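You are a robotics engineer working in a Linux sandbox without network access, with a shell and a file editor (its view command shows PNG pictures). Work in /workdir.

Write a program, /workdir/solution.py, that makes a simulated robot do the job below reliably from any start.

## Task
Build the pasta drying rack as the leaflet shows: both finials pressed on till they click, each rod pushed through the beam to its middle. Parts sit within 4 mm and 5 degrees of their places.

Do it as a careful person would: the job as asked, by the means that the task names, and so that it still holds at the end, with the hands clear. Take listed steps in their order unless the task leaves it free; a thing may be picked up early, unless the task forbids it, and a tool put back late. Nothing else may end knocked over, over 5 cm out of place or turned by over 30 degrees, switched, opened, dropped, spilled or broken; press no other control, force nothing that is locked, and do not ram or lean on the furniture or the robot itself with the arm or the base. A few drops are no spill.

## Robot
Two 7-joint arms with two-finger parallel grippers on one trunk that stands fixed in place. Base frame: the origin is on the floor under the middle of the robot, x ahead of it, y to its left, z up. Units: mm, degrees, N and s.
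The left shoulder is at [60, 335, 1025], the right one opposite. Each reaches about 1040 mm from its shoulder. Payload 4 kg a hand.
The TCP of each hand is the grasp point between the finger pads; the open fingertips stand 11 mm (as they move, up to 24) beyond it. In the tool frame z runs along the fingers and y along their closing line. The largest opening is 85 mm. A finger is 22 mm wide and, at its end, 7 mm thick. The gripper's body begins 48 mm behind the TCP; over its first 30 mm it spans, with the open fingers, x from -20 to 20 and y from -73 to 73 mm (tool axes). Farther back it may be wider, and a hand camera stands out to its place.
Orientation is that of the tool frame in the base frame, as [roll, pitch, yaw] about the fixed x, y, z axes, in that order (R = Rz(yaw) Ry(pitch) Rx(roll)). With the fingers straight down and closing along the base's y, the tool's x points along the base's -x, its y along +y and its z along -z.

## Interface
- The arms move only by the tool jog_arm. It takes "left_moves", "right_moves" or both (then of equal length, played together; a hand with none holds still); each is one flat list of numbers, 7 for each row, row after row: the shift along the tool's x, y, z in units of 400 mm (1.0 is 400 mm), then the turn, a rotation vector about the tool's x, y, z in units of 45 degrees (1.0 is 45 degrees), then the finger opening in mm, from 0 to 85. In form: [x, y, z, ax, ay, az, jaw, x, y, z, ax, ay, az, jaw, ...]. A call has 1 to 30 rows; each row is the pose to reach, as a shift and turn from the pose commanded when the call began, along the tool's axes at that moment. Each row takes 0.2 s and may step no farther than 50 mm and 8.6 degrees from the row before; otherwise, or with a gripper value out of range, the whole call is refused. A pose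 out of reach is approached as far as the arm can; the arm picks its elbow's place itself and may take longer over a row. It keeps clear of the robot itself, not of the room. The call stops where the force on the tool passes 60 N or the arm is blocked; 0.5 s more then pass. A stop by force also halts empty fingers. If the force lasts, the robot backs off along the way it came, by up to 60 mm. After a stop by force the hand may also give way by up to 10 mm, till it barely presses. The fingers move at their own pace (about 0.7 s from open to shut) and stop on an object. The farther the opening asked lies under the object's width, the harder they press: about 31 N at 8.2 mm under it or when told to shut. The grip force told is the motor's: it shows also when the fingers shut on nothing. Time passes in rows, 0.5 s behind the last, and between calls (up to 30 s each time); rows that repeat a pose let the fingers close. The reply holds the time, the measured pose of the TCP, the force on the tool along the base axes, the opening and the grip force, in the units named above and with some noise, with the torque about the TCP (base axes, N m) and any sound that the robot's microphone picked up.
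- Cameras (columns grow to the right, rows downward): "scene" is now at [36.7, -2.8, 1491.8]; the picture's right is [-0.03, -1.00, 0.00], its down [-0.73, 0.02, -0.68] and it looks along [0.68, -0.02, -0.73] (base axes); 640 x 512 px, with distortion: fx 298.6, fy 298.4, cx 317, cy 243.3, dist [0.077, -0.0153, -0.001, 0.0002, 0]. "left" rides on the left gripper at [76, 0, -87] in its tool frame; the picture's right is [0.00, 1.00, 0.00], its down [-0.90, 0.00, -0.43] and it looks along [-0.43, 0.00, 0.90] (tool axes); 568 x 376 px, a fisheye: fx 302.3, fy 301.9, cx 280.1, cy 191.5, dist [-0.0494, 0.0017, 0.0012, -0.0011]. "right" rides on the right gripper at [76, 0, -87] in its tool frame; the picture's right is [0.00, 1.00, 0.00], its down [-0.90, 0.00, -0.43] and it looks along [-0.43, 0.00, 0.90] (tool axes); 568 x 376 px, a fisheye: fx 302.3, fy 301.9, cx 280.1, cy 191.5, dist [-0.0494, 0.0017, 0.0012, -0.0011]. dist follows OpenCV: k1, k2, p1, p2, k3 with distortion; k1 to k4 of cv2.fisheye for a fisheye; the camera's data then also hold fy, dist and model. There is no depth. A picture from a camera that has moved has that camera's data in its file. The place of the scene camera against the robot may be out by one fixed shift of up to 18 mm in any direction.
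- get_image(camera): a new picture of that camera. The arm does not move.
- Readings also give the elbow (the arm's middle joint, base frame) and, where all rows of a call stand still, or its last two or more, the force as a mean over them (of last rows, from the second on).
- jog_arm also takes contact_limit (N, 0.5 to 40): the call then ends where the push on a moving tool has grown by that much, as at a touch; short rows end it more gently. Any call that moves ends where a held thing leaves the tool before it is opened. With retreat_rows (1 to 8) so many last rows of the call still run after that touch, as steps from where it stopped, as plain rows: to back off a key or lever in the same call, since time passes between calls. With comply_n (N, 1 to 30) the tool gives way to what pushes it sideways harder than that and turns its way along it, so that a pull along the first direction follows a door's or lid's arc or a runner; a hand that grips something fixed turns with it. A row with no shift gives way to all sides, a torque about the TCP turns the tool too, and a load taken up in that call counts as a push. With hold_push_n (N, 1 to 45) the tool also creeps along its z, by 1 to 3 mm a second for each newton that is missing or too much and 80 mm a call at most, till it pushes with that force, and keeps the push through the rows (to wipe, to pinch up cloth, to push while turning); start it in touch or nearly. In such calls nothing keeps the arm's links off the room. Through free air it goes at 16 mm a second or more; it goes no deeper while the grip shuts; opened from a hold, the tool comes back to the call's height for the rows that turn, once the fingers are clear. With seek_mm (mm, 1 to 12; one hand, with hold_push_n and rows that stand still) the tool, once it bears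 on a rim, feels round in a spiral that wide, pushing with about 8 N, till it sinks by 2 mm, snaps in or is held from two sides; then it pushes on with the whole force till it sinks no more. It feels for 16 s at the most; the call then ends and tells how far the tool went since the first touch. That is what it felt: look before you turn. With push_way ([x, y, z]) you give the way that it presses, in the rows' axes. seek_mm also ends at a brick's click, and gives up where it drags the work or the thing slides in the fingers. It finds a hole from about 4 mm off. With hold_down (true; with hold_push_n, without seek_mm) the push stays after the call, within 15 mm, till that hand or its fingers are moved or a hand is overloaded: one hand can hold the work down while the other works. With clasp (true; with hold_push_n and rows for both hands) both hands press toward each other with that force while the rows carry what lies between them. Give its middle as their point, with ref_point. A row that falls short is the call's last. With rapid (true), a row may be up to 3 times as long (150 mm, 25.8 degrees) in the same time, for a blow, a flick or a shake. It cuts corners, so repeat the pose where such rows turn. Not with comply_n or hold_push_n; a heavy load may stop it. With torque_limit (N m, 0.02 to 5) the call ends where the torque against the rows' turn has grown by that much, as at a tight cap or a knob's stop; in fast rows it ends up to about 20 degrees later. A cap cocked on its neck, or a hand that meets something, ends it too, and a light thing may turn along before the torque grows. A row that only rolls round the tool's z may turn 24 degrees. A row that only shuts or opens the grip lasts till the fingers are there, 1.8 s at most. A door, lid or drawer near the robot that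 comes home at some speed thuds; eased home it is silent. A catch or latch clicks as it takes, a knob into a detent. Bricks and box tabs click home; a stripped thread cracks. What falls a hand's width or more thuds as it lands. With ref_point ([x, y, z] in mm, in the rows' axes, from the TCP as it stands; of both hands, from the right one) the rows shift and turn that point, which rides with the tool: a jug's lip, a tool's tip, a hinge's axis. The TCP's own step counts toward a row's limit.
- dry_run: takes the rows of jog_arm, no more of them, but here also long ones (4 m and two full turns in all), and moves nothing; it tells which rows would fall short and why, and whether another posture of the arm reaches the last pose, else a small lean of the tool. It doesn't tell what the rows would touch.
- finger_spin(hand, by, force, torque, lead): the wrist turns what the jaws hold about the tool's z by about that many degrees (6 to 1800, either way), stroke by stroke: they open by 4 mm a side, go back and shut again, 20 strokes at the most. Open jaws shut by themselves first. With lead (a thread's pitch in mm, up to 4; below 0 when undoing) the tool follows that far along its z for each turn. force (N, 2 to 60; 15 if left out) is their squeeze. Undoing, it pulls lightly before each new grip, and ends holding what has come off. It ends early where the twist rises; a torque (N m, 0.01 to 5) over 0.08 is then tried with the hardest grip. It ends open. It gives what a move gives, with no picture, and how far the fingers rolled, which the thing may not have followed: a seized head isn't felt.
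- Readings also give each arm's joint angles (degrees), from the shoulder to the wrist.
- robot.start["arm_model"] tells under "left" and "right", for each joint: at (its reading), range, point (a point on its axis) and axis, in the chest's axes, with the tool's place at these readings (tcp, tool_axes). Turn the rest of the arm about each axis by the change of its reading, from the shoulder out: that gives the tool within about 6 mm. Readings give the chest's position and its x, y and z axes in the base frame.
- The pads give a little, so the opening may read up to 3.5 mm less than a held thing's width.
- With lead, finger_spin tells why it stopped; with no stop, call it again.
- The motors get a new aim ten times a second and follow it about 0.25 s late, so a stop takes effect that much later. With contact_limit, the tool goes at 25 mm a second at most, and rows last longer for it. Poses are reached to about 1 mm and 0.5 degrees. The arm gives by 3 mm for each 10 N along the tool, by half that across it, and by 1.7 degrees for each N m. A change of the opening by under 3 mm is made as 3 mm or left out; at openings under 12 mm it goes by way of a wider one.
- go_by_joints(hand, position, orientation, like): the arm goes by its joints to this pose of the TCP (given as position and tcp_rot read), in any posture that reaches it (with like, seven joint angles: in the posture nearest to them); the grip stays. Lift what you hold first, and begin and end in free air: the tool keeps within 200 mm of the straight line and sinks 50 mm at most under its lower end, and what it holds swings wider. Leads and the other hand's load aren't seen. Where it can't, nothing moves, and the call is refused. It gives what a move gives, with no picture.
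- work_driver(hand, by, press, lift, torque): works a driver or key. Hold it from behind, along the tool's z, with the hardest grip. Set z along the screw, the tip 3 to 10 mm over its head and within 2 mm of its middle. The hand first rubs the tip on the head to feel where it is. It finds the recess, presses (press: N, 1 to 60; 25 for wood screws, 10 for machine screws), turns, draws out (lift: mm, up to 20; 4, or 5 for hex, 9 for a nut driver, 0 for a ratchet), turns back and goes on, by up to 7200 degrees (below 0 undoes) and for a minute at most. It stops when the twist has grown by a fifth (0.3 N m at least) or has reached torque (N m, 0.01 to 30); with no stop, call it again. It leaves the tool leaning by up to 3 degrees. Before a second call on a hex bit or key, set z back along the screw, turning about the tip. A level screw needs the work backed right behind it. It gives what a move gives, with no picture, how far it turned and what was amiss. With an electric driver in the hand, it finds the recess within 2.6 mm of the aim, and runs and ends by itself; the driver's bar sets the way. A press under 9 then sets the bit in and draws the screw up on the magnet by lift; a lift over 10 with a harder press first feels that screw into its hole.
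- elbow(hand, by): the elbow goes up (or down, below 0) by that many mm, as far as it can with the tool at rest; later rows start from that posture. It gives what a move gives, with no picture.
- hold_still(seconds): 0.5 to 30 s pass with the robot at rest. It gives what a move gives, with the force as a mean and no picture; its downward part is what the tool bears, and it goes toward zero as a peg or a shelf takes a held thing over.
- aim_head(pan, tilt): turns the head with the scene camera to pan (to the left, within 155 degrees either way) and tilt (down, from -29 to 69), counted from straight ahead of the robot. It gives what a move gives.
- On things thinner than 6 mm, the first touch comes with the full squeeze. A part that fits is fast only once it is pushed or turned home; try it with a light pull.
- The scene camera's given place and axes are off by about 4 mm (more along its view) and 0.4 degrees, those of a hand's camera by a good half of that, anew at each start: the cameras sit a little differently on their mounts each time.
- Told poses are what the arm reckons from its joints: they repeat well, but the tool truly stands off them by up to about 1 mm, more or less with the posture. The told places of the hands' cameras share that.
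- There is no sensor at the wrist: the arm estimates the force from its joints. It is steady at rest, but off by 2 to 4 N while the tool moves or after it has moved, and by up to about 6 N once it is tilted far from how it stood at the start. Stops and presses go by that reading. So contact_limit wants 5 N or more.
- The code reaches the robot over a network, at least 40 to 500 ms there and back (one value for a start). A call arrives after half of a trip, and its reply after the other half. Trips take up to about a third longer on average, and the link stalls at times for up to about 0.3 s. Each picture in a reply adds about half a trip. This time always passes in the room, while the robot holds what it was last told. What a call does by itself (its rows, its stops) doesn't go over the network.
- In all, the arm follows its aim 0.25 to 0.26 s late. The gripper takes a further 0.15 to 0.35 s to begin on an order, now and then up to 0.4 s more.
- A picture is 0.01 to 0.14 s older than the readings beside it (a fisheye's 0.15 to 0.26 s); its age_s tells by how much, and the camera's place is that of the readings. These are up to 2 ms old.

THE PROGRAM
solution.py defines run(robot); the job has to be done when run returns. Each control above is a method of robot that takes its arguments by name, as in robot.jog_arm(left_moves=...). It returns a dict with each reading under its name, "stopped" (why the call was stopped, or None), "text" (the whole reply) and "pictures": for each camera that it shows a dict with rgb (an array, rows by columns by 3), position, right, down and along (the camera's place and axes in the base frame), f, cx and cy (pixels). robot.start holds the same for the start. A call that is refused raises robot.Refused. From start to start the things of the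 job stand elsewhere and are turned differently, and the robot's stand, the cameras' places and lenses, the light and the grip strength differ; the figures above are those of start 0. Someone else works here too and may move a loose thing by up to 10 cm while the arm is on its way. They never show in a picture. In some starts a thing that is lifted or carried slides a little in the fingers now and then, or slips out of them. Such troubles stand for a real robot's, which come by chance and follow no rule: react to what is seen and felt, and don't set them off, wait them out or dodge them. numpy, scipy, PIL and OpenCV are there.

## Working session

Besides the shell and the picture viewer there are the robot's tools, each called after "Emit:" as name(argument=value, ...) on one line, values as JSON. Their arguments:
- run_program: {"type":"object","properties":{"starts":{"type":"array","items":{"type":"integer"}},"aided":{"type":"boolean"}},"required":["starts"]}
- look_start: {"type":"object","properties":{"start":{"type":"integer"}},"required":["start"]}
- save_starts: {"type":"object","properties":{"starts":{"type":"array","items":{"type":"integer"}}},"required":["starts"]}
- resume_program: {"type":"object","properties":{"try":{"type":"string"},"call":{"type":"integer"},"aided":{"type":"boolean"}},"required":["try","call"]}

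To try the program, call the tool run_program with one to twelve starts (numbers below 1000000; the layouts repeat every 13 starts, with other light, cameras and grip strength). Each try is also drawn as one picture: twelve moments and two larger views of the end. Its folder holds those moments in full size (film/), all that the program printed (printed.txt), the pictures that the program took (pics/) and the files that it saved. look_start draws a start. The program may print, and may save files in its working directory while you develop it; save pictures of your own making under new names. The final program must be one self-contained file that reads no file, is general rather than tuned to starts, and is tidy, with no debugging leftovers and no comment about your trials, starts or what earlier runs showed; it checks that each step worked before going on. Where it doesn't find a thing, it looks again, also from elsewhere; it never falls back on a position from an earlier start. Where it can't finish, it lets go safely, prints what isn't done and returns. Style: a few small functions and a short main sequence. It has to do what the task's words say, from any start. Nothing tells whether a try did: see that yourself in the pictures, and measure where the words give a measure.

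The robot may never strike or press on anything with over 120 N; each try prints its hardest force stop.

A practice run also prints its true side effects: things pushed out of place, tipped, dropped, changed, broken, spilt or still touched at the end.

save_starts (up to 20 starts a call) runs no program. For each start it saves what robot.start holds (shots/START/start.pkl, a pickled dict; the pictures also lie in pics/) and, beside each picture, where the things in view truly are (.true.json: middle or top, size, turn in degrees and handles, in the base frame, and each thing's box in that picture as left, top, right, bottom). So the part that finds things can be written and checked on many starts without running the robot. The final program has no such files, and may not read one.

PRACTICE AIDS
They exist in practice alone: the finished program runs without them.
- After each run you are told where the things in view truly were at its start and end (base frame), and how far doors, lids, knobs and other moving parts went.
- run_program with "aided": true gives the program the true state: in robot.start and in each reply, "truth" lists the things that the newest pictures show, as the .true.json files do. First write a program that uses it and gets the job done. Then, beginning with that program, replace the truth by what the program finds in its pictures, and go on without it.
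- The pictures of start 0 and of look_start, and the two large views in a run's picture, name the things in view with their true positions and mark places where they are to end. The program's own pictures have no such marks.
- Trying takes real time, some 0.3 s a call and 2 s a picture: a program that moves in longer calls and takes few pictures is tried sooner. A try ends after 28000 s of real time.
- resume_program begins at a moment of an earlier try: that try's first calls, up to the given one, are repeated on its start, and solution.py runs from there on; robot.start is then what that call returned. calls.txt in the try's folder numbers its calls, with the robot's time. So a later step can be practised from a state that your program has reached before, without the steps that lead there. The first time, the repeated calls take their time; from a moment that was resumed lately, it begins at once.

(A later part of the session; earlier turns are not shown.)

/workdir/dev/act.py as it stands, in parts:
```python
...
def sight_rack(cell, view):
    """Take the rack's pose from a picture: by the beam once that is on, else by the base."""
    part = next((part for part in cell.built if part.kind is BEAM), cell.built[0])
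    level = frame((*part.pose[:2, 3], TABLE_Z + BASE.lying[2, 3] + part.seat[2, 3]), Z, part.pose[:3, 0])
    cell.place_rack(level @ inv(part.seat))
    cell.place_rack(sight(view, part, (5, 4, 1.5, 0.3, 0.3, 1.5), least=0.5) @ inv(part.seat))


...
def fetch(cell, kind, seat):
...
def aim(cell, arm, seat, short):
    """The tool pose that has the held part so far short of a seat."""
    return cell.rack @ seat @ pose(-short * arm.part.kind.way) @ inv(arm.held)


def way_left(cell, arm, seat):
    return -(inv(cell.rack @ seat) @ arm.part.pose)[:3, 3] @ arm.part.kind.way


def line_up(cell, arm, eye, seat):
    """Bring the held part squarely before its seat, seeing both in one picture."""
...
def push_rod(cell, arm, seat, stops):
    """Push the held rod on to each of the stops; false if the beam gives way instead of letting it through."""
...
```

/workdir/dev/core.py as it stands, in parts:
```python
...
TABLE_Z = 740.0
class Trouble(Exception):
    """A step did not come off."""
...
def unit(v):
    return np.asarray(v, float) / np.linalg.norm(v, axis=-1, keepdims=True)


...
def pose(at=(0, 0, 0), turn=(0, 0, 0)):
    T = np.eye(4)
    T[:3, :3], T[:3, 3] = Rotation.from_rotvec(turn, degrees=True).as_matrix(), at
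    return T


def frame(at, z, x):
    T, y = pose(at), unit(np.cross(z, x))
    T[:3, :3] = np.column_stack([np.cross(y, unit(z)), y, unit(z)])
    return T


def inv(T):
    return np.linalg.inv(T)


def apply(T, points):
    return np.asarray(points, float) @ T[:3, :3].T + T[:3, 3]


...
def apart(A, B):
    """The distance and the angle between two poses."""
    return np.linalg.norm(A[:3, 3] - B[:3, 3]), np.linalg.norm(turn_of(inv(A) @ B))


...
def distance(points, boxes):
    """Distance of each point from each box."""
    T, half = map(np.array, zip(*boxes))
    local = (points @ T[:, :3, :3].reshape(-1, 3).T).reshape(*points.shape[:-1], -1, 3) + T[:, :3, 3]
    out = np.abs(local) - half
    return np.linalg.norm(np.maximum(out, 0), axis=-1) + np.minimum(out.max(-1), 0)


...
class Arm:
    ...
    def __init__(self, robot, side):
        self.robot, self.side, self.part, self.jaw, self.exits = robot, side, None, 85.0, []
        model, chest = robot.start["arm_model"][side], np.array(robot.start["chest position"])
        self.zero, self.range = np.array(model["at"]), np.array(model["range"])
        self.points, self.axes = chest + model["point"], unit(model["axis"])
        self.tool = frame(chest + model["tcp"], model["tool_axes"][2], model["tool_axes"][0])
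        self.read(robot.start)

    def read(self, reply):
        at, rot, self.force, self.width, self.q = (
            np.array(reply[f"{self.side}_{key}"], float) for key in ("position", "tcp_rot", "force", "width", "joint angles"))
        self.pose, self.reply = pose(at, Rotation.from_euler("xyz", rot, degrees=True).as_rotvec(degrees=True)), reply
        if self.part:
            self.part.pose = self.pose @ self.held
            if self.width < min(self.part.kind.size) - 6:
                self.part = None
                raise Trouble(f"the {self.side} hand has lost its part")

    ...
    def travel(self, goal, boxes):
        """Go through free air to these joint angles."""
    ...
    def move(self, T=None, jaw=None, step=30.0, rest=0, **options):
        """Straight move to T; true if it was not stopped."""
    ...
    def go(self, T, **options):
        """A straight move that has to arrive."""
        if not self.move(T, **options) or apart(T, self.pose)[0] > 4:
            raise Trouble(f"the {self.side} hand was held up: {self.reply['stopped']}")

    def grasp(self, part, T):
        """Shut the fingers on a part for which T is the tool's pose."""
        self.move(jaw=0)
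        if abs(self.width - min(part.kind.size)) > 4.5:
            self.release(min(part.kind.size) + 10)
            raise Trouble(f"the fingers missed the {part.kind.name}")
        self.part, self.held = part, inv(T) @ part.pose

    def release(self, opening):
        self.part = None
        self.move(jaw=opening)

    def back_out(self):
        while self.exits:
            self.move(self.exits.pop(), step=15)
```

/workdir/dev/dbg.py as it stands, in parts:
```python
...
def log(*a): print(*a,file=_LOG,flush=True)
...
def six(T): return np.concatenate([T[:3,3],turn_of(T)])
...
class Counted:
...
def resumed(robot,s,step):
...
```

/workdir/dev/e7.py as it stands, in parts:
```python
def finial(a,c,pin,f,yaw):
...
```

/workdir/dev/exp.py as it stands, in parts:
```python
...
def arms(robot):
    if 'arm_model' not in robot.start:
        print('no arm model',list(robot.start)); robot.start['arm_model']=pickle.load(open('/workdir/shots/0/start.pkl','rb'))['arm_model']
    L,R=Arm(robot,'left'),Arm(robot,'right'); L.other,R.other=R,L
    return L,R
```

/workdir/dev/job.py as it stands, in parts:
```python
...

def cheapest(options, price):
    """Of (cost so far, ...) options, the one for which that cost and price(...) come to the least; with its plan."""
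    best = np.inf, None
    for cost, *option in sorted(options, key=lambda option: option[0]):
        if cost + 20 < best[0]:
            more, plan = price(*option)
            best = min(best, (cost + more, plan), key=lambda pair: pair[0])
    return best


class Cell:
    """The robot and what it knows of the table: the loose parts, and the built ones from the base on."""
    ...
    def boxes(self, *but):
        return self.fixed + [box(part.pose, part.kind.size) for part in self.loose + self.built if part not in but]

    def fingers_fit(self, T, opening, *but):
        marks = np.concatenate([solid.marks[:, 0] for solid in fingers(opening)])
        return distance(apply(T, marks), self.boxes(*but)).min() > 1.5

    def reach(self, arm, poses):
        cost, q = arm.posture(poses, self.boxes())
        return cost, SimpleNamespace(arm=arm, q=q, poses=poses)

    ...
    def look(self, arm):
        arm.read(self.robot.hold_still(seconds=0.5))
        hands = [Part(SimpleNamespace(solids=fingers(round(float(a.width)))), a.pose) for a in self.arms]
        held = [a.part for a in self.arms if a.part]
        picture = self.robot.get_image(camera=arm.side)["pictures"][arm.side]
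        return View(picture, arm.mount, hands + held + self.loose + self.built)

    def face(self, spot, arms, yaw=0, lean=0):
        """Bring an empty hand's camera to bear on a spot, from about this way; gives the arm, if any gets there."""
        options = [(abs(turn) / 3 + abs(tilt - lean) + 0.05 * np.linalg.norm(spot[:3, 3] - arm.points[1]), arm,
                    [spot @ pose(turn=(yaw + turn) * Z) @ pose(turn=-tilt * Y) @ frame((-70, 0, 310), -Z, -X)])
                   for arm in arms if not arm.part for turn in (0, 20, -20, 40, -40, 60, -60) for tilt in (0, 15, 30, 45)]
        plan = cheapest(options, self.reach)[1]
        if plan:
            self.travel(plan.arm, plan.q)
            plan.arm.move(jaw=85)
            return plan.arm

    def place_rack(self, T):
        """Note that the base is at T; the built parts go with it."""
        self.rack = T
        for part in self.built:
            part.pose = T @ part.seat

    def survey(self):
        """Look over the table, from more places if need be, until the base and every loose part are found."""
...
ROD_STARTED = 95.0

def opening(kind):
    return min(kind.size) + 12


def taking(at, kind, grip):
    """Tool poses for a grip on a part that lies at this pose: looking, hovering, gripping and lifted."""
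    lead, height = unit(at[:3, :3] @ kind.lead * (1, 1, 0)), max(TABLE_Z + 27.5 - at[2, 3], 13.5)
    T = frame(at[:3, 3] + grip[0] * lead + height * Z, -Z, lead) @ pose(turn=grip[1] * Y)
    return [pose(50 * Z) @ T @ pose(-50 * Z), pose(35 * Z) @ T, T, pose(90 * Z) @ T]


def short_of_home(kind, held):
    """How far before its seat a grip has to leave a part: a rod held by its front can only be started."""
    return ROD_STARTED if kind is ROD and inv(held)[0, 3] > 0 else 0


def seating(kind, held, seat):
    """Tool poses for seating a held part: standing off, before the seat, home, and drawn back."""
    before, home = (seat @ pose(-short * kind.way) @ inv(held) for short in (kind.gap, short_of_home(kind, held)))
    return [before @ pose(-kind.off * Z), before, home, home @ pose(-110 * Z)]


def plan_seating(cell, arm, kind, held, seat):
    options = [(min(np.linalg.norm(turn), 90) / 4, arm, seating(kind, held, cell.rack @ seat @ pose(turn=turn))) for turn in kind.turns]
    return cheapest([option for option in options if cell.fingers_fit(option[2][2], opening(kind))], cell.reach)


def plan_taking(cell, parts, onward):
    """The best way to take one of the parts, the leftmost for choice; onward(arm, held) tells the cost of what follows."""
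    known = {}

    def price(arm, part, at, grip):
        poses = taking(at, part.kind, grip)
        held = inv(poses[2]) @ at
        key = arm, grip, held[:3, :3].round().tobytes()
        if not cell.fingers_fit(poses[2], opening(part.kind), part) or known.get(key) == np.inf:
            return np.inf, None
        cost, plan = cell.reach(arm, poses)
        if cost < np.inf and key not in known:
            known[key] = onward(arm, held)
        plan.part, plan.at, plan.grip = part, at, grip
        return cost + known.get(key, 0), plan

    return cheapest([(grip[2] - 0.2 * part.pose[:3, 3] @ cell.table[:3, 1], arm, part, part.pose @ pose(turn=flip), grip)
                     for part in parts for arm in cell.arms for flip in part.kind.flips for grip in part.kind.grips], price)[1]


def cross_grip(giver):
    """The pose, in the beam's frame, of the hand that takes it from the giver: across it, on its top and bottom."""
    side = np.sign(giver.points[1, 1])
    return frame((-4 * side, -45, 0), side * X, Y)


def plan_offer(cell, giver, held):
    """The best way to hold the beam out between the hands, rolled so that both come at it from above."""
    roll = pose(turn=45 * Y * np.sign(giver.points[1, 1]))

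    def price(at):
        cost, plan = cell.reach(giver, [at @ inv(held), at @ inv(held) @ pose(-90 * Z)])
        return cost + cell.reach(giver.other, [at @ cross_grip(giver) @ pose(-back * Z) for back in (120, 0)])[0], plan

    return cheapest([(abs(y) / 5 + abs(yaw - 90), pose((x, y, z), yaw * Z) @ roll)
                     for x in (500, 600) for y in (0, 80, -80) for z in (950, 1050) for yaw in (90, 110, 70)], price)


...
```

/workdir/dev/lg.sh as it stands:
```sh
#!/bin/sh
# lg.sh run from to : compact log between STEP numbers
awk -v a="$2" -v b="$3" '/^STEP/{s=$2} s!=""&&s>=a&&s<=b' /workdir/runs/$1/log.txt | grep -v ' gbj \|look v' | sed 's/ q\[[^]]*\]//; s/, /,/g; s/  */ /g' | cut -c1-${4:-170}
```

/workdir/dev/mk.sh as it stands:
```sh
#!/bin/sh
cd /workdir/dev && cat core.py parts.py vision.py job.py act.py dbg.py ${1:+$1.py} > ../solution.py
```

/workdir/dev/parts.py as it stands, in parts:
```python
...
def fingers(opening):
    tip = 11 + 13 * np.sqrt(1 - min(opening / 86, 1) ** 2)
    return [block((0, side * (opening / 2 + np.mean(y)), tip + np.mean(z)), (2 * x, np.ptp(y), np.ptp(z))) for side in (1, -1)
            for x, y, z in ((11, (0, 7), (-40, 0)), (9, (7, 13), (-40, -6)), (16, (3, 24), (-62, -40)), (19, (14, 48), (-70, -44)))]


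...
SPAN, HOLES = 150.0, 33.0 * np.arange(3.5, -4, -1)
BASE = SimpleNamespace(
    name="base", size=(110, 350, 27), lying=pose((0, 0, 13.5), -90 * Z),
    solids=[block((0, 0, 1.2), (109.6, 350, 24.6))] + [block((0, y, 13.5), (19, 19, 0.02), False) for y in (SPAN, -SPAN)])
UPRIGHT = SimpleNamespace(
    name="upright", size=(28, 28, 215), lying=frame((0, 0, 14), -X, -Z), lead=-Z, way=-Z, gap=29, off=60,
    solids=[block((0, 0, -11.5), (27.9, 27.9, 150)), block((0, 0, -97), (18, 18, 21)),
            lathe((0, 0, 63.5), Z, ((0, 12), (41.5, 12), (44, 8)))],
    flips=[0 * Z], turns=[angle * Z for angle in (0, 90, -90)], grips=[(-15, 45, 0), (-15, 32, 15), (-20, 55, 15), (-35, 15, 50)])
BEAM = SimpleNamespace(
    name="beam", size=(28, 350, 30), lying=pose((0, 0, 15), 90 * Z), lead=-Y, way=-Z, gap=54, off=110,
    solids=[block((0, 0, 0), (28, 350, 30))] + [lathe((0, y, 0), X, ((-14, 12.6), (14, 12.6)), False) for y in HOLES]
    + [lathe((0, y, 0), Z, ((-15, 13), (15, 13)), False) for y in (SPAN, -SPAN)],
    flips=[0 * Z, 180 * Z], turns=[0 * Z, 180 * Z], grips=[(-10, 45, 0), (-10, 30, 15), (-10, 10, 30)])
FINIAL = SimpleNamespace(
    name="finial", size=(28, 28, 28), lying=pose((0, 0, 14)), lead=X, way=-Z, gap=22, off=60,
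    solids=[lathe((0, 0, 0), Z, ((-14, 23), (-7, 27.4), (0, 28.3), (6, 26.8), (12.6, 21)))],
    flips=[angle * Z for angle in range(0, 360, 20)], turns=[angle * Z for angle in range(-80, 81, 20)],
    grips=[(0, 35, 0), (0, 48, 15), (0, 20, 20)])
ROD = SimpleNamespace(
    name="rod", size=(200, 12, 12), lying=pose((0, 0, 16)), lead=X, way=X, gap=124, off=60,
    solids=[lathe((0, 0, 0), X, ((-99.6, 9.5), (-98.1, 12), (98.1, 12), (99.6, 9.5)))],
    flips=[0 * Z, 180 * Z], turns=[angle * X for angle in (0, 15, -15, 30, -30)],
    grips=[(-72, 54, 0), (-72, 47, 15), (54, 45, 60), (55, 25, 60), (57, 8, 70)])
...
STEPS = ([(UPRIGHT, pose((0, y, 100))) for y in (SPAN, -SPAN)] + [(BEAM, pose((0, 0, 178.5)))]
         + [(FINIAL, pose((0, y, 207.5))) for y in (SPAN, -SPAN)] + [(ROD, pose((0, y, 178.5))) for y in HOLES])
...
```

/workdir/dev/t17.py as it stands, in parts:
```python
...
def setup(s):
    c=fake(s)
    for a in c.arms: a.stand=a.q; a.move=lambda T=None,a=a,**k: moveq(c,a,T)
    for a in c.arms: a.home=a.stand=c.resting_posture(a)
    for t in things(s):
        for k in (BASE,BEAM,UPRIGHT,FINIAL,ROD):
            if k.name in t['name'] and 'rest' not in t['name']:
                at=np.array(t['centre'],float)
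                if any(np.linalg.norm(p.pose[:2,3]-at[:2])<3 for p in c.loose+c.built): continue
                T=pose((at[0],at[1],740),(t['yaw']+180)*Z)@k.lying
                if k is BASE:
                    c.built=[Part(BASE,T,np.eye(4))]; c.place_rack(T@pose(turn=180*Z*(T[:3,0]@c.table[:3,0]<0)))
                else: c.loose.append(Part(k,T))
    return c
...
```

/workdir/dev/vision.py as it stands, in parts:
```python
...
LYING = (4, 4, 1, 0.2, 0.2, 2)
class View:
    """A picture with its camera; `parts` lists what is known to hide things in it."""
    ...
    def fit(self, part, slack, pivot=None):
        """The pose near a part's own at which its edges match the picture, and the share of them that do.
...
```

```bash
cd /workdir/dev; cat > e12.py <<'E'
def run(robot):
    robot=Counted(robot); cell=resumed(robot,0,5)
    ROD.grips=ROD.grips[:1]
    kind,seat=STEPS[5]; log("STEP",5)
    arm=fetch(cell,kind,seat)
    plan=plan_seating(cell,arm,kind,arm.held,seat)[1]
    cell.travel(arm,plan.q); arm.go(plan.poses[0])
    v=cell.look(arm); sight_rack(cell,v)
    line_up(cell,arm,arm,seat)
    assert push_rod(cell,arm,seat,(105,85))
    log("STEP",6,robot.n)
    for pitch,dy,dz in ((1.5,0,0),(3,0,0),(0,0,0),(1.5,1.5,0),(1.5,-1.5,0),(1.5,0,1.5),(1.5,0,-1.5),(1.5,3,0),(1.5,0,3),(1.5,0,-3),(0,1.5,0),(0,0,-1.5),(-1,0,0)):
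        log('== pitch',pitch,'dy',dy,'dz',dz)
        S=seat@pose((0,dy,dz),pitch*Y)
        arm.move(aim(cell,arm,S,85))
        arm.move(aim(cell,arm,S,0),step=4,contact_limit=6)
        arm.read(robot.hold_still(seconds=0.5)); robot.get_image(camera=arm.side)
        S=seat@pose(turn=-1.5*Y)
        arm.move(aim(cell,arm,S,way_left(cell,arm,seat)))
        if not arm.move(aim(cell,arm,S,85),step=4,contact_limit=6): log('PULL JAM'); robot.get_image(camera=arm.side); break
E
sh mk.sh e12
```

```text
(no output)
```

Emit:
resume_program(try="020_start0", call=219, aided=true)

```text
start 0: the program ran to its end; ended at 628 s after 131 calls; force stops 0; side effects: pr rod0 is still touched; picture: runs/022_start0/film.png
truly, at the start (base frame, mm): pasta rack base middle [794.0, -82.0, 753.0], turned -87.0 degrees; rack upright middle [584.0, 108.0, 754.0], turned -97.0 degrees; rack upright middle [584.0, -137.0, 754.0], turned -92.0 degrees; rack beam middle [523.0, -15.0, 755.0], turned 90.0 degrees; drying rod middle [739.0, 395.0, 756.0], turned -112.0 degrees; drying rod middle [723.0, 357.0, 756.0], turned -112.0 degrees; drying rod middle [707.0, 318.0, 756.0], turned -112.0 degrees; drying rod middle [691.0, 279.0, 756.0], turned -112.0 degrees; drying rod middle [670.0, -365.0, 756.0], turned -51.0 degrees; drying rod middle [696.0, -397.0, 756.0], turned -51.0 degrees; drying rod middle [723.0, -430.0, 756.0], turned -51.0 degrees; drying rod middle [749.0, -463.0, 756.0], turned -51.0 degrees; rack finial middle [662.0, 90.0, 754.0], turned -144.0 degrees; rack finial middle [649.0, -89.0, 754.0], turned -161.0 degrees
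truly, at the end (base frame, mm): pasta rack base middle [793.0, -82.0, 753.0], turned -87.0 degrees; rack upright middle [785.0, 68.0, 854.0], turned -177.0 degrees; rack upright middle [801.0, -232.0, 853.0], turned 3.0 degrees; rack beam middle [793.0, -82.0, 932.0], turned 93.0 degrees; drying rod middle [703.0, 29.0, 929.0], turned -87.0 degrees; drying rod middle [723.0, 357.0, 756.0], turned -112.0 degrees; drying rod middle [707.0, 318.0, 756.0], turned -112.0 degrees; drying rod middle [691.0, 279.0, 756.0], turned -112.0 degrees; drying rod middle [670.0, -365.0, 756.0], turned -51.0 degrees; drying rod middle [696.0, -397.0, 756.0], turned -51.0 degrees; drying rod middle [723.0, -430.0, 756.0], turned -51.0 degrees; drying rod middle [749.0, -463.0, 756.0], turned -51.0 degrees; rack finial middle [785.0, 68.0, 961.0], turned -111.0 degrees; rack finial middle [801.0, -232.0, 961.0], turned -111.0 degrees; rod rest middle [710.0, -414.0, 746.0], turned -51.0 degrees; rod rest middle [715.0, 337.0, 746.0], turned -112.0 degrees
```

```bash
sh /workdir/dev/lg.sh 022_start0 6 6 330 | sed 's/ | fin [^|]*//g; s/| fin [^|]*//g; s/stopped in row.*got/STOP/; s/ weak [0-9.]*//; s/ w11[^ ]*//' | grep -v 'e\[[^]]*\] $'
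```

```text
STEP 6 53
== pitch 1.5 dy 0 dz 0
 473.9 l move [715.9,30.8,947.2] F[-3.1,-0.3,1.7] e[0.2,-0.6,-0.1,-0.1,0.1,-0.2] cl 
 T bea [794,-81,932] 93 0 [917,947] | rod [788,35,932] -87 89 [924,940]
 480.8 l move [630.2,25.9,941.0] F[0.6,-1.4,1.8] e[-0.0,0.0,-0.1,-0.2,-0.2,-0.1] cl 
== pitch 3 dy 0 dz 0
 486.5 l move [716.8,30.4,949.7] F[-3.2,-1.4,0.9] e[1.0,-0.2,-0.2,-0.0,0.0,0.0] cl 
 T bea [796,-82,932] 92 1 [917,948] | rod [788,34,933] -87 88 [923,943]
 493.4 l move [630.5,25.9,941.5] F[0.0,-0.9,1.6] e[0.5,0.1,-0.2,0.1,-0.1,0.3] cl 
== pitch 0 dy 0 dz 0
 499.1 l move [715.3,30.7,944.9] F[-2.8,0.0,2.6] e[-0.3,-0.5,-0.1,-0.2,0.1,-0.0] cl 
 T bea [794,-82,932] 93 0 [917,947] | rod [788,34,932] -87 91 [924,939]
 505.9 l move [630.6,25.3,940.4] F[-0.1,-0.3,2.5] e[-0.3,0.7,0.5,0.1,0.1,-0.3] cl 
== pitch 1.5 dy 1.5 dz 0
 511.6 l move [715.6,32.2,947.2] F[-3.1,-1.6,1.3] e[0.1,-0.5,-0.3,0.1,0.1,-0.1] cl 
 T bea [794,-80,932] 93 0 [917,947] | rod [788,36,932] -87 89 [925,939]
 518.5 l move [629.8,26.3,941.1] F[-1.0,-0.8,2.5] e[-0.2,-0.4,-0.5,-0.2,-0.1,0.3] cl 
== pitch 1.5 dy -1.5 dz 0
 524.2 l move [716.2,29.3,947.1] F[-2.3,-1.5,1.6] e[0.3,-0.6,0.1,-0.0,0.2,0.1] cl 
 T bea [794,-82,932] 93 0 [917,947] | rod [788,33,932] -87 89 [925,939]
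 531.2 l move [630.0,25.8,941.4] F[-0.6,-0.9,2.1] e[0.2,0.1,-0.5,-0.1,-0.1,-0.3] cl 
== pitch 1.5 dy 0 dz 1.5
 537.0 l move [716.3,30.3,948.5] F[-2.2,-1.0,0.7] e[0.3,-0.1,0.3,-0.0,0.0,0.0] cl 
 T bea [796,-82,932] 92 1 [917,948] | rod [788,34,933] -87 88 [924,941]
 543.9 l move [630.3,25.3,941.1] F[-0.5,-0.8,1.8] e[0.1,0.6,-0.1,0.0,-0.3,-0.1] cl 
== pitch 1.5 dy 0 dz -1.5
 549.8 l move [715.7,30.7,946.0] F[-3.0,-1.1,3.2] e[0.3,-0.5,-0.5,-0.1,0.4,-0.1] cl 
 T bea [796,-81,932] 93 1 [917,947] | rod [788,34,932] -87 90 [925,939]
 556.4 l move [631.6,25.8,939.8] F[0.0,-1.4,1.5] e[-0.2,0.2,1.7,0.4,0.3,0.1] cl 
== pitch 1.5 dy 3 dz 0
 562.3 l move [715.9,33.1,947.5] F[-2.9,-2.9,4.0] e[0.5,0.1,-0.2,0.0,-0.2,-0.1] cl 
 T bea [799,-79,933] 93 2 [917,948] | rod [788,36,933] -87 89 [926,939]
 569.1 l move [631.6,25.9,939.0] F[-1.1,-0.7,1.9] e[-0.9,0.1,2.2,-0.1,0.1,0.0] cl 
== pitch 1.5 dy 0 dz 3
 574.9 l move [715.5,29.7,950.6] F[-2.1,-0.8,1.2] e[0.3,0.5,-0.7,0.2,0.4,-0.1] cl 
 T bea [800,-82,933] 93 2 [917,948] | rod [788,34,933] -87 87 [922,945]
 582.0 l move [630.9,25.4,941.1] F[-0.4,-0.6,2.2] e[0.4,0.6,0.4,0.2,-0.4,-0.1] cl 
== pitch 1.5 dy 0 dz -3
 587.7 l move [707.8,29.6,945.7] F[-3.1,-1.4,4.2] e[-3.6,0.2,-7.5,-0.1,-0.2,0.3] cl STOP 
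 T bea [795,-82,932] 93 0 [917,947] | rod [780,33,932] -87 91 [924,940]
 594.0 l move [631.4,26.7,939.0] F[-0.3,-0.7,1.1] e[-1.0,-0.7,2.0,0.1,0.3,-0.1] cl 
== pitch 0 dy 1.5 dz 0
 599.7 l move [715.2,32.0,945.7] F[-2.6,-2.3,2.0] e[0.4,-0.3,-0.6,-0.0,0.0,-0.1] cl 
 T bea [793,-80,932] 93 0 [917,947] | rod [788,35,932] -87 90 [926,939]
 606.5 l move [630.1,26.5,941.5] F[0.1,-1.5,1.1] e[0.3,-0.6,-0.5,-0.2,0.0,0.0] cl 
== pitch 0 dy 0 dz -1.5
 610.5 l move [674.6,28.4,944.0] F[-1.5,-0.6,3.0] e[-23.9,-0.2,-33.3,-0.3,-0.4,-0.1] cl STOP 
 T bea [794,-82,932] 93 0 [917,947] | rod [747,32,931] -87 91 [923,939]
 615.4 l move [630.9,26.4,940.9] F[-0.3,-0.5,0.9] e[0.3,-0.4,0.5,0.0,0.1,-0.0] cl 
== pitch -1 dy 0 dz 0
 621.1 l move [716.1,30.4,943.9] F[-3.0,-0.5,1.0] e[0.5,-0.2,0.6,0.2,0.1,0.1] cl 
 T bea [794,-82,932] 93 0 [917,947] | rod [789,34,932] -87 91 [924,940]
 628.1 l move [630.0,25.9,940.9] F[-1.4,-0.9,2.2] e[-0.2,0.0,-0.2,0.1,-0.1,0.1] cl 
```

```bash
cd /workdir/dev; cat > t18.py <<'E'
from t17 import *
c=setup(10); print(six(c.rack), six(c.table))
for p in c.loose:
    if p.kind in(UPRIGHT,BEAM,FINIAL): print(p.kind.name,p.pose[:3,3],p.pose[:3,:3]@p.kind.lead)
for p in c.loose:
  if p.kind is UPRIGHT:
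    for a in c.arms:
      for g in UPRIGHT.grips+[(-35,0,0),(-15,-20,0)]:
        po=taking(p.pose,UPRIGHT,g); held=inv(po[2])@p.pose
        print(p.pose[:2,3],a.side,g,c.fingers_fit(po[2],40,p),round(c.reach(a,po)[0],0),[round(plan_seating(c,a,UPRIGHT,held,s)[0],0) for _,s in STEPS[:2]],round(np.linalg.norm(apply(po[2],-310*Z)-a.points[1])))
E
OMP_NUM_THREADS=1 python3 t18.py
```

```text
[779.  -64.  753.5   0.    0.  -15. ] [ 483.54 -706.4     0.      0.      0.      0.25]
upright [558. -14. 754.] [-0.03  1.    0.  ]
upright [ 580. -251.  754.] [0. 1. 0.]
beam [ 628. -138.  755.] [0. 1. 0.]
finial [643. 107. 754.] [-0.6 -0.8  0. ]
finial [ 532. -186.  754.] [-0.05  1.    0.  ]
[558. -14.] left (-15, 45, 0) False inf [np.float64(10.0), np.float64(14.0)] 774
[558. -14.] left (-15, 32, 15) True inf [np.float64(16.0), np.float64(16.0)] 731
[558. -14.] left (-20, 55, 15) False inf [np.float64(7.0), np.float64(12.0)] 808
[558. -14.] left (-35, 15, 50) True 33.0 [np.float64(24.0), np.float64(19.0)] 686
[558. -14.] left (-35, 0, 0) True 24.0 [np.float64(44.0), np.float64(37.0)] 633
[558. -14.] left (-15, -20, 0) True 21.0 [inf, inf] 560
[558. -14.] right (-15, 45, 0) False 36.0 [np.float64(30.0), np.float64(19.0)] 513
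[558. -14.] right (-15, 32, 15) True 23.0 [np.float64(26.0), np.float64(18.0)] 522
[558. -14.] right (-20, 55, 15) False inf [inf, np.float64(24.0)] 514
[558. -14.] right (-35, 15, 50) True 20.0 [np.float64(24.0), np.float64(34.0)] 542
[558. -14.] right (-35, 0, 0) True 18.0 [np.float64(32.0), np.float64(43.0)] 576
[558. -14.] right (-15, -20, 0) True 20.0 [inf, inf] 643
[ 580. -251.] left (-15, 45, 0) False inf [np.float64(11.0), np.float64(14.0)] 972
[ 580. -251.] left (-15, 32, 15) False inf [np.float64(17.0), np.float64(17.0)] 926
[ 580. -251.] left (-20, 55, 15) False inf [np.float64(7.0), np.float64(12.0)] 1009
[ 580. -251.] left (-35, 15, 50) False inf [np.float64(23.0), np.float64(20.0)] 875
[ 580. -251.] left (-35, 0, 0) False inf [np.float64(44.0), np.float64(37.0)] 812
[ 580. -251.] left (-15, -20, 0) False 49.0 [inf, inf] 719
[ 580. -251.] right (-15, 45, 0) False 38.0 [np.float64(31.0), np.float64(19.0)] 540
[ 580. -251.] right (-15, 32, 15) False 23.0 [np.float64(25.0), np.float64(19.0)] 526
[ 580. -251.] right (-20, 55, 15) False inf [inf, np.float64(24.0)] 557
[ 580. -251.] right (-35, 15, 50) False 22.0 [np.float64(24.0), np.float64(31.0)] 520
[ 580. -251.] right (-35, 0, 0) False 19.0 [np.float64(32.0), np.float64(44.0)] 523
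[ 580. -251.] right (-15, -20, 0) False 19.0 [inf, inf] 547
```

```bash
cd /workdir/dev; python3 - <<'E'
s=open('core.py').read()
s=s.replace("self.robot, self.side, self.part, self.jaw, self.exits = robot, side, None, 85.0, []","self.robot, self.side, self.part, self.jaw, self.exits, self.heard = robot, side, None, 85.0, [], \"\"")
s=s.replace('''        if self.part:
            self.part.pose = self.pose @ self.held
''','''        self.heard += str(reply.get("heard", ""))
        if self.part:
            self.part.pose = self.pose @ self.held
''')
s=s.replace('''    def grasp(self, part, T):
        """Shut the fingers on a part for which T is the tool's pose."""
        self.move(jaw=0)
        if abs(self.width - min(part.kind.size)) > 4.5:
            self.release(min(part.kind.size) + 10)
''','''    def grasp(self, part, T):
        """Shut the fingers on a part for which T is the tool's pose."""
        opening = self.jaw
        self.move(jaw=0)
        if abs(self.width - min(part.kind.size)) > 4.5:
            self.release(opening)
''')
open('core.py','w').write(s)
s=open('job.py').read()
s=s.replace('''def cheapest(options, price):
    """Of (cost so far, ...) options, the one for which that cost and price(...) come to the least; with its plan."""
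''','''def cheapest(options, price, usual=25):
    """Of (cost so far, ...) options, the one for which that cost and price(...) come to the least; with its plan."""
''').replace("if cost + 20 < best[0]:","if cost + usual < best[0]:")
s=s.replace('''    def fingers_fit(self, T, opening, *but):
        marks = np.concatenate([solid.marks[:, 0] for solid in fingers(opening)])
        return distance(apply(T, marks), self.boxes(*but)).min() > 1.5
''','''    def opening(self, T, kind, *but):
        """The opening that leaves the fingers at T most room between a part and its neighbours; and a cost if that is little."""
        def room(play):
            marks = np.concatenate([solid.marks[::2, 0] for solid in fingers(min(kind.size) + 2 * play)])
            return min(play, distance(apply(T, marks), self.boxes(*but)[1:]).min()) + 0.1 * play

        most, play = max((room(play), play) for play in (3, 4, 6, 8))
        return min(kind.size) + 2 * play, np.inf if most < 1.8 else 8 * max(4.4 - most, 0)
''')
s=s.replace('''        picture = self.robot.get_image(camera=arm.side)["pictures"][arm.side]
        return View(picture, arm.mount''','''        arm.read(self.robot.get_image(camera=arm.side))
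        return View(arm.reply["pictures"][arm.side], arm.mount''')
s=s.replace("for arm in arms if not arm.part for turn","for arm in arms for turn").replace("            plan.arm.move(jaw=85)\n","            if plan.arm.jaw and plan.arm.jaw < 85:\n                plan.arm.move(jaw=85)\n").replace("Bring an empty hand's camera","Bring a hand's camera")
a=s.index("def opening(kind):"); b=s.index("def short_of_home")
s=s[:a]+'''def taking(at, kind, grip):
    """Tool poses for a grip on a part that lies at this pose: arriving, hovering, gripping and lifted."""
    lead, height = unit(at[:3, :3] @ kind.lead * (1, 1, 0)), max(TABLE_Z + 27.5 - at[2, 3], 13.5)
    T = frame(at[:3, 3] + grip[0] * lead + height * Z, -Z, lead) @ pose(turn=grip[1] * Y)
    return [pose(50 * Z) @ T @ pose(-50 * Z), pose(38 * Z) @ T, T, pose(90 * Z) @ T]


'''+s[b:]
s=s.replace('''    options = [(min(np.linalg.norm(turn), 90) / 4, arm, seating(kind, held, cell.rack @ seat @ pose(turn=turn))) for turn in kind.turns]
    return cheapest([option for option in options if cell.fingers_fit(option[2][2], opening(kind))], cell.reach)
''','''    def price(turn):
        poses = seating(kind, held, cell.rack @ seat @ pose(turn=turn))
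        cost, plan = cell.reach(arm, poses)
        plan.seat = seat @ pose(turn=turn)
        return cost + (cost < np.inf and cell.opening(poses[2], kind)[1]), plan

    return cheapest([(np.linalg.norm(turn) % 180 / 4, turn) for turn in kind.turns], price)
''')
s=s.replace('''        if not cell.fingers_fit(poses[2], opening(part.kind), part) or known.get(key) == np.inf:
            return np.inf, None
        cost, plan = cell.reach(arm, poses)
        if cost < np.inf and key not in known:
            known[key] = onward(arm, held)
        plan.part, plan.at, plan.grip = part, at, grip
        return cost + known.get(key, 0), plan
''','''        cost, plan = (np.inf, None) if known.get(key) == np.inf else cell.reach(arm, poses)
        if cost == np.inf:
            return cost, None
        if key not in known:
            known[key] = onward(arm, held)
        plan.part, plan.at, plan.grip = part, at, grip
        return cost + known[key] + cell.opening(poses[2], part.kind, part)[1], plan
''').replace("for grip in part.kind.grips], price)[1]","for grip in part.kind.grips], price, 55)[1]")
s=s.replace("for yaw in (90, 110, 70)], price)","for yaw in (90, 110, 70)], price, 60)")
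open('job.py','w').write(s)
E
cat > act.py <<'E'


# ---------------------------------------------------------------- checking by sight

def sight(view, part, slack, pivot=None, least=0.6):
    T, share = view.fit(part, slack, pivot)
    if share < least:
        raise Trouble(f"the {part.kind.name} is not where it should be")
    return T


def sight_rack(cell, view):
    """Take the rack's pose from a picture: by the beam once that is on, else by the base."""
    part = next((part for part in cell.built if part.kind is BEAM), cell.built[0])
    level = frame((*part.pose[:2, 3], TABLE_Z + BASE.lying[2, 3] + part.seat[2, 3]), Z, part.pose[:3, 0])
    cell.place_rack(level @ inv(part.seat))
    cell.place_rack(sight(view, part, (5, 4, 1.5, 0.3, 0.3, 1.5), least=0.5) @ inv(part.seat))


def sight_held(view, arm, eye):
    """Take from a picture how the part sits in the fingers; it may have slid between them."""
    steady, slid = ((1, 0.4, 1, 0.3, 0.5, 0.3), (7, 0.5, 7, 0.5, 8, 0.5)) if eye is arm else ((3, 3, 3, 1, 1, 1), (8, 3, 8, 1, 5, 1))
    fits = view.fit(arm.part, steady, arm.pose), view.fit(arm.part, slid, arm.pose)
    T, share = fits[int(fits[1][1] > fits[0][1] + 0.1)]
    if share < 0.55:
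        raise Trouble(f"the {arm.part.kind.name} is not as it was in the hand")
    arm.held, arm.part.pose = inv(arm.pose) @ T, T


def hanging(rod):
    """The seat of a rod that hangs free in its hole: the end that sticks out farther sinks by the hole's play."""
    x, y = rod.seat[0, 3], HOLES[np.abs(HOLES - rod.seat[1, 3]).argmin()]
    droop = np.degrees(0.92 / np.clip(112.5 - abs(x), 12, 28)) * np.sign(x) * (abs(x) > 14)
    return pose((0, y, 178.5), droop * Y) @ pose(x * X)


def sight_seated(cell, view, part):
    """How a part sits in the rack, by a picture in which the rack was just sighted."""
    if part.kind is not ROD:
        return inv(cell.rack) @ sight(view, part, (3, 3, 3, 1, 1, 1), least=0.5)
    for slack in (6, 2):
        part.seat = hanging(part)
        part.pose = cell.rack @ part.seat
        part.pose = sight(view, part, (slack, 0.5, 0.3, 0.1, 0.2, 1.5), part.pose @ pose(-part.seat[0, 3] * X), 0.5)
        part.seat = inv(cell.rack) @ part.pose
    return part.seat


# ---------------------------------------------------------------- taking, handing over and putting down

def grip_part(cell, plan, slack, pivot=None):
    """Come over a part, make sure of its place, and shut the fingers on it."""
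    arm, part = plan.arm, plan.part
    cell.travel(arm, plan.q)
    poses = plan.poses
    arm.exits = [poses[0]]
    for _ in range(3):
        arm.go(poses[1], jaw=cell.opening(poses[2], part.kind, part)[0])
        part.pose, before = sight(cell.look(arm), part, slack, pivot, 0.7), poses[2]
        poses = taking(part.pose, part.kind, plan.grip)
        if apart(before, poses[2])[0] < 6:
            break
    arm.go(poses[1])
    arm.exits = [poses[3]]
    arm.go(poses[2], step=6, contact_limit=10)
    arm.grasp(part, poses[2])


def fetch(cell, kind, seat):
    plan = plan_taking(cell, [part for part in cell.loose if part.kind is kind], partial(seating_cost, cell, kind, seat))
    if not plan:
        raise Trouble(f"no {kind.name} is within reach")
    plan.part.pose = plan.at
    grip_part(cell, plan, LYING)
    plan.part.origin = plan.part.pose
    cell.loose.remove(plan.part)
    plan.arm.back_out()
    return plan.arm


def hand_over(cell, giver):
    """Pass the beam to the other hand, which can then carry it out ahead of itself."""
    taker, beam, offer = giver.other, giver.part, plan_offer(cell, giver, giver.held)[1]
    if not offer:
        raise Trouble("the beam cannot change hands")
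    cell.travel(giver, offer.q)
    giver.stand = giver.q
    plan = cell.reach(taker, [beam.pose @ cross_grip(giver) @ pose(-back * Z) for back in (120, 0)])[1]
    if plan.q is None:
        raise Trouble("the beam cannot change hands")
    cell.travel(taker, plan.q)
    taker.exits = [plan.poses[0]]
    for back in (120, 60):
        taker.go(beam.pose @ cross_grip(giver) @ pose(-back * Z), jaw=60)
        sight_held(cell.look(taker), giver, taker)
    home = beam.pose @ cross_grip(giver)
    taker.go(home, step=10, contact_limit=10)
    taker.grasp(beam, home)
    taker.exits, giver.stand = [], giver.home
    giver.release(50)
    giver.go(giver.pose @ pose(-90 * Z))
    return taker


def put_down(cell, arm):
    """Lay the held part back where it was taken from, if need be on its side."""
    part = arm.part
    homes = [part.origin @ pose(turn=turn * Y) @ inv(arm.held) for turn in ((0, 90, -90) if part.kind is BEAM else (0,))]
    plan = cheapest([(0, arm, [pose(90 * Z) @ T, T]) for T in homes if T[2, 2] < -0.3], cell.reach)[1]
    if not plan:
        raise Trouble(f"there is no place to put the {part.kind.name} down")
    cell.travel(arm, plan.q)
    arm.move(pose(20 * Z) @ plan.poses[1])
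    arm.move(plan.poses[1], step=4, contact_limit=8)
    arm.release(cell.opening(arm.pose, part.kind)[0])
    cell.loose.append(part)
    arm.move(plan.poses[0])


# ---------------------------------------------------------------- seating

PROBES = ((0, 0), (2, 0), (-2, 0), (4, 0), (-4, 0), (0, 2), (0, -2))


def aim(cell, arm, seat, short):
    """The tool pose that has the held part so far short of a seat."""
    return cell.rack @ seat @ pose(-short * arm.part.kind.way) @ inv(arm.held)


def way_left(cell, arm, seat):
    return -(inv(cell.rack @ seat) @ arm.part.pose)[:3, 3] @ arm.part.kind.way


def line_up(cell, arm, eye, seat):
    """Bring the held part squarely before its seat, seeing both in one picture."""
    gap = arm.part.kind.gap
    for _ in range(3):
        arm.go(aim(cell, arm, seat, gap), step=15)
        view = cell.look(eye)
        sight_rack(cell, view)
        sight_held(view, arm, eye)
        shift, turn = apart(aim(cell, arm, seat, gap), arm.pose)
        if shift < 2.5 and turn < 1.5:
            break
    arm.go(aim(cell, arm, seat, gap))


def press(arm, home, rim, click):
    """Press down toward a tool pose till it is reached, or else till it clicks; false if held up higher than rim."""
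    free, pressed, clicks = arm.force[2], 0, arm.heard.count("snap")
    arm.move(pose(-2 * Z) @ home, step=4, contact_limit=10)
    left = arm.pose[2, 3] - home[2, 3]
    while left < rim and arm.force[2] - free < 46 and pressed < 70 and (arm.heard.count("snap") == clicks if click else left > 2):
        arm.move(pose((left - 4) * Z) @ home, step=4, rest=2)
        pressed += 4 - left + (left := arm.pose[2, 3] - home[2, 3])
    if pressed:
        arm.move(pose(pressed * Z) @ arm.pose, step=8)
    return left < rim


def start_rod(cell, arm, seat):
    """Put the held rod's tip into its hole; false if it pushes the beam along instead."""
    rack = cell.rack
    arm.move(aim(cell, arm, seat, 104), step=4, contact_limit=6)
    sight_rack(cell, cell.look(arm))
    left = way_left(cell, arm, seat)
    cell.place_rack(rack)
    return left < 108.5 and arm.move(aim(cell, arm, seat, ROD_STARTED), step=4, contact_limit=6)


def push_rod(cell, arm, seat):
    """Slide the held rod on to its middle.  It goes a little nose down: the beam leans that way under the drag,
    and would lock on a level rod."""
    for _ in range(3):
        left = way_left(cell, arm, seat)
        tilted = pose(seat[:3, 3] + 0.6 * Z, 2 * np.sign(left) * Y) @ pose(-seat[:3, 3]) @ seat
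        arm.move(aim(cell, arm, tilted, left))
        free = arm.move(aim(cell, arm, tilted, 0), step=4, contact_limit=6)
        arm.move(aim(cell, arm, seat, way_left(cell, arm, seat)))
        if free:
            sight_rack(cell, cell.look(arm))
        if not free or abs(way_left(cell, arm, seat)) < 1.5:
            break


def leave(cell, arm, seat=None):
    """Let go of a part that is in the rack, and draw back."""
    part = arm.part
    part.seat, arm.exits = inv(cell.rack) @ part.pose if seat is None else seat, [arm.pose @ pose(-110 * Z)]
    arm.release(cell.opening(arm.pose, part.kind)[0])
    cell.built.append(part)
    cell.place_rack(cell.rack)
    arm.back_out()


def insert(cell, arm, seat):
    """Carry the held part to its seat and put it in; gives the part, and the arm whose camera has it in view."""
    part, kind, eye = arm.part, arm.part.kind, arm
    plan = plan_seating(cell, arm, kind, arm.held, seat)[1]
    if not plan and kind is BEAM:
        return insert(cell, hand_over(cell, arm), seat)
    if not plan:
        raise Trouble(f"the {kind.name} cannot be seated with this grip")
    cell.travel(arm, plan.q)
    arm.go(plan.poses[0])
    if kind is BEAM:
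        arm.stand = arm.q
        eye = cell.face(cell.rack @ pose(170 * Z), [arm.other], -45 * np.sign(arm.other.points[1, 1]), 30) or arm
        arm.stand = arm.home
    view = cell.look(eye)
    sight_rack(cell, view)
    sight_held(view, arm, eye)
    arm.exits, side = plan.poses[:1], inv(arm.held)[:3, 1]
    for along, across in PROBES:
        probe, clicks = plan.seat @ pose(along * np.cross(side, kind.way) + across * side), arm.heard.count("snap")
        line_up(cell, arm, eye, probe)
        arm.exits.append(arm.pose)
        if start_rod(cell, arm, probe) if kind is ROD else press(arm, aim(cell, arm, probe, 0), kind.gap - 14, kind is FINIAL):
            break
        arm.move(arm.exits.pop(), step=10)
    else:
        raise Trouble(f"the {kind.name} does not go in")
    part.clicked = arm.heard.count("snap") > clicks
    if kind is ROD and not short_of_home(kind, arm.held):
        push_rod(cell, arm, probe)
    leave(cell, arm, None if kind is ROD else plan.seat)
    return part, eye


def centre_rod(cell, eye, rod, seat):
    """Take a rod that is in the beam by its near end and slide it to its middle; gives the arm that did."""
    def price(arm, grip):
        poses = taking(rod.pose, ROD, grip)
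        home = cell.rack @ seat @ inv(rod.pose) @ poses[2]
        cost, plan = cell.reach(arm, poses[:3] + [home, home @ pose(-110 * Z)])
        plan.part, plan.grip = rod, grip
        return cost, plan

    plan = cheapest([(abs(lean - 40) + 100 * (arm is not eye), arm, (-75, lean))
                     for arm in cell.arms for lean in (40, 25, 10, -5)], price)[1]
    if not plan:
        raise Trouble("the rod's end is out of reach")
    arm = plan.arm
    if arm is not eye:
        sight_rack(cell, cell.look(cell.face(cell.rack @ seat, [arm], lean=15) or eye))
    grip_part(cell, plan, (2, 0.5, 0.3, 0.1, 0.1, 1), rod.pose @ pose(-rod.seat[0, 3] * X))
    cell.built.remove(rod)
    try:
        push_rod(cell, arm, seat)
    finally:
        if arm.part:
            leave(cell, arm)
    return arm


def press_finial(cell, finial):
    """Press on a finial with the shut fingers till it clicks, or bears as much as that can take."""
    tips = [cell.rack @ pose(finial.seat[:3, 3] + 14 * Z, yaw * Z) @ frame((0, 0, 0), -Z, X) @ pose(turn=lean * Y) @ pose(-24 * Z)
            for lean in (0, 15, 30) for yaw in (0, 45, -45)]
    plan = cheapest([(3 * number, arm, [pose(up * Z) @ T for up in (90, 15, 0)])
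                     for arm in cell.arms for number, T in enumerate(tips)], cell.reach)[1]
    if not plan:
        raise Trouble("the finial is out of reach")
    arm, rack = plan.arm, cell.rack
    cell.travel(arm, plan.q)
    arm.go(plan.poses[0], jaw=85)
    sight_rack(cell, cell.look(arm))
    arm.exits = plan.poses[:1]
    arm.go(cell.rack @ inv(rack) @ plan.poses[1], jaw=0, rest=4)
    finial.clicked = press(arm, cell.rack @ inv(rack) @ plan.poses[2], 12, True)
    arm.back_out()
    arm.release(85)
    return arm


def part_at(cell, kind, seat):
    return next((part for part in cell.built if part.kind is kind and abs(part.seat[1, 3] - seat[1, 3]) < 12), None)


def build_in(cell, kind, seat):
    """One step of the leaflet, taken up from wherever it stands, and checked."""
    part = part_at(cell, kind, seat)
    if not part:
        part, eye = insert(cell, next((arm for arm in cell.arms if arm.part), None) or fetch(cell, kind, seat), seat)
    else:
        eye = cell.face(cell.rack @ pose(seat[:3, 3]), cell.arms, lean=15)
    for _ in range(4):
        view = cell.look(eye)
        sight_rack(cell, view)
        off = np.linalg.norm(sight_seated(cell, view, part)[:3, 3] - seat[:3, 3])
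        if kind is FINIAL and not part.clicked:
            eye = press_finial(cell, part)
        elif kind is ROD and off > 2:
            eye = centre_rod(cell, eye, part, seat)
        elif off < 3.5:
            return
    raise Trouble(f"the {kind.name} does not sit right")


def faults(cell):
    """Look the finished rack over; gives the steps whose parts have worked loose or shifted meanwhile."""
    view = cell.look(cell.face(cell.rack @ pose(178 * Z), cell.arms, lean=15))
    sight_rack(cell, view)
    popped = any("pop" in arm.heard for arm in cell.arms)
    for arm in cell.arms:
        arm.heard = ""
    for part in cell.built:
        part.clicked = not popped
    return [(kind, seat) for kind, seat in STEPS if kind is FINIAL and popped
            or kind is ROD and abs(sight_seated(cell, view, part_at(cell, kind, seat))[0, 3]) > 2.5]


def recover(cell, put_back):
    """After a trouble: back out, and look over the table anew."""
    for arm in cell.arms:
        arm.stand = arm.home
        arm.back_out()
    for arm in cell.arms:
        if arm.part and put_back:
            put_down(cell, arm)
    cell.survey()


def run(robot):
    robot = Counted(robot)
    cell = Cell(robot)
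    cell.survey()
    work(cell, robot, 0)


def work(cell, robot, first):
    todo, fails = list(STEPS[first:]), 0
    while todo:
        kind, seat = todo[0]
        number = [s is seat for _, s in STEPS].index(True)
        try:
            log("STEP", number, kind.name, robot.n)
            build_in(cell, kind, seat)
            todo, fails = todo[1:] or faults(cell), 0
        except Trouble as trouble:
            print(number, trouble)
            log("TROUBLE", trouble)
            fails += 1
            if fails == 3:
                print("not done from step", number)
                break
            recover(cell, fails > 1)
    cell.travel(cell.arms[0], cell.arms[0].home)
E
sed -i 's/a.move=lambda T=None/a.jaw=85; a.move=lambda T=None/' t17.py
sh mk.sh; export OMP_NUM_THREADS=1; (timeout 550 python3 t17.py 0 1 2 3 4 5 6 > o1.txt 2>&1 &  timeout 550 python3 t17.py 7 8 9 10 11 12 > o2.txt 2>&1; wait); cat o1.txt o2.txt | sed 's/:[0-9]*//g; s/(-72,/(/g'
```

```text
0 13 0 16 uL(-15,32) uR(-15,32) bR(-10,30)>29,13W fL(0,35) fR(0,35) rR(54) rR(47) rR(47) rR(54) rR(54) rR(54) rR(54) rR(54)
1 13 1 12 uR(-15,32) uR(-15,32) bR(-10,10)>35,17W fL(0,35) fR(0,35) rL(47) rL(47) rL(47) rL(55,25) rR(47) rR(47) rR(55,25) rR(55,25)
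2 13 2 14 uR(-15,45) uR(-15,32) bL(-10,30)>48,35W fL(0,35) fL(0,35) rL(47) rL(47) rL(47) rL(55,25) rR(55,25) rR(55,25) rR(55,25) rR(55,25)
3 13 3 22 uL(-15,32) uR(-15,32) bR(-10,30)>31,13W fL(0,35) fR(0,35) rL(47) rL(54,45) rL(55,25) rL(55,25) rR(47) rR(47) rR(55,25) rR(47)
4 13 4 13 uL(-15,32) uR(-15,45) bR(-10,45)W fL(0,35) fL(0,35) rL(55,25) rL(55,25) rL(55,25) rL(55,25) rR(55,25) rR(57,8) rR(55,25) rR(55,25)
5 13 5 16 uL(-15,45) uR(-15,45) bR(-10,30)>33,19W fL(0,35) fR(0,35) rL(47) rL(47) rL(55,25) rL(55,25) rR(47) rR(47) rR(54,45) rR(55,25)
6 13 6 15 uL(-15,32) uR(-15,32) bR(-10,45)W fL(0,35) fR(0,35) rR(54) rR(47) rR(47) rR(54) rR(47) rR(47) rR(55,25) rR(55,25)
7 13 7 27 uR(-15,45) uR(-15,32) bL(-10,30)>68,46W fL(0,35) fR(0,35) rL(47) rL(47) rL(54,45) rL(54,45) rR(47) rR(47) rR(47) rR(55,25)
8 13 8 10 uR(-15,32) uR(-15,32) bL(-10,30)>58,39W fL(0,35) fR(0,35) rL(47) rL(55,25) rL(55,25) rL(55,25) rL(54) rL(54) rR(54) rR(54)
9 13 9 12 uL(-15,32) uR(-15,45) bL(-10,45)W fL(0,35) fR(0,35) rL(47) rL(47) rL(55,25) rL(55,25) rR(55,25) rR(55,25) rR(55,25) rR(55,25)
10 13 10 11 uR(-15,32) uR(-15,32) bR(-10,45)W fL(0,35) fL(0,35) rL(47) rR(54) rL(47) rL(55,25) rL(54) rL(54) rR(54) rR(54)
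11 13 11 15 uR(-15,32) uR(-15,45) bL(-10,45)W fL(0,35) fR(0,35) rL(55,25) rL(55,25) rL(55,25) rL(55,25) rR(47) rR(54) rR(47) rR(47)
12 13 12 17 uL(-15,32) uL(-15,32) bL(-10,30)W fL(0,35) fL(0,35) rL(55,25) rL(55,25) rL(55,25) rL(55,25) rL(55,25) rL(47) rL(47) rL(54,45)
```

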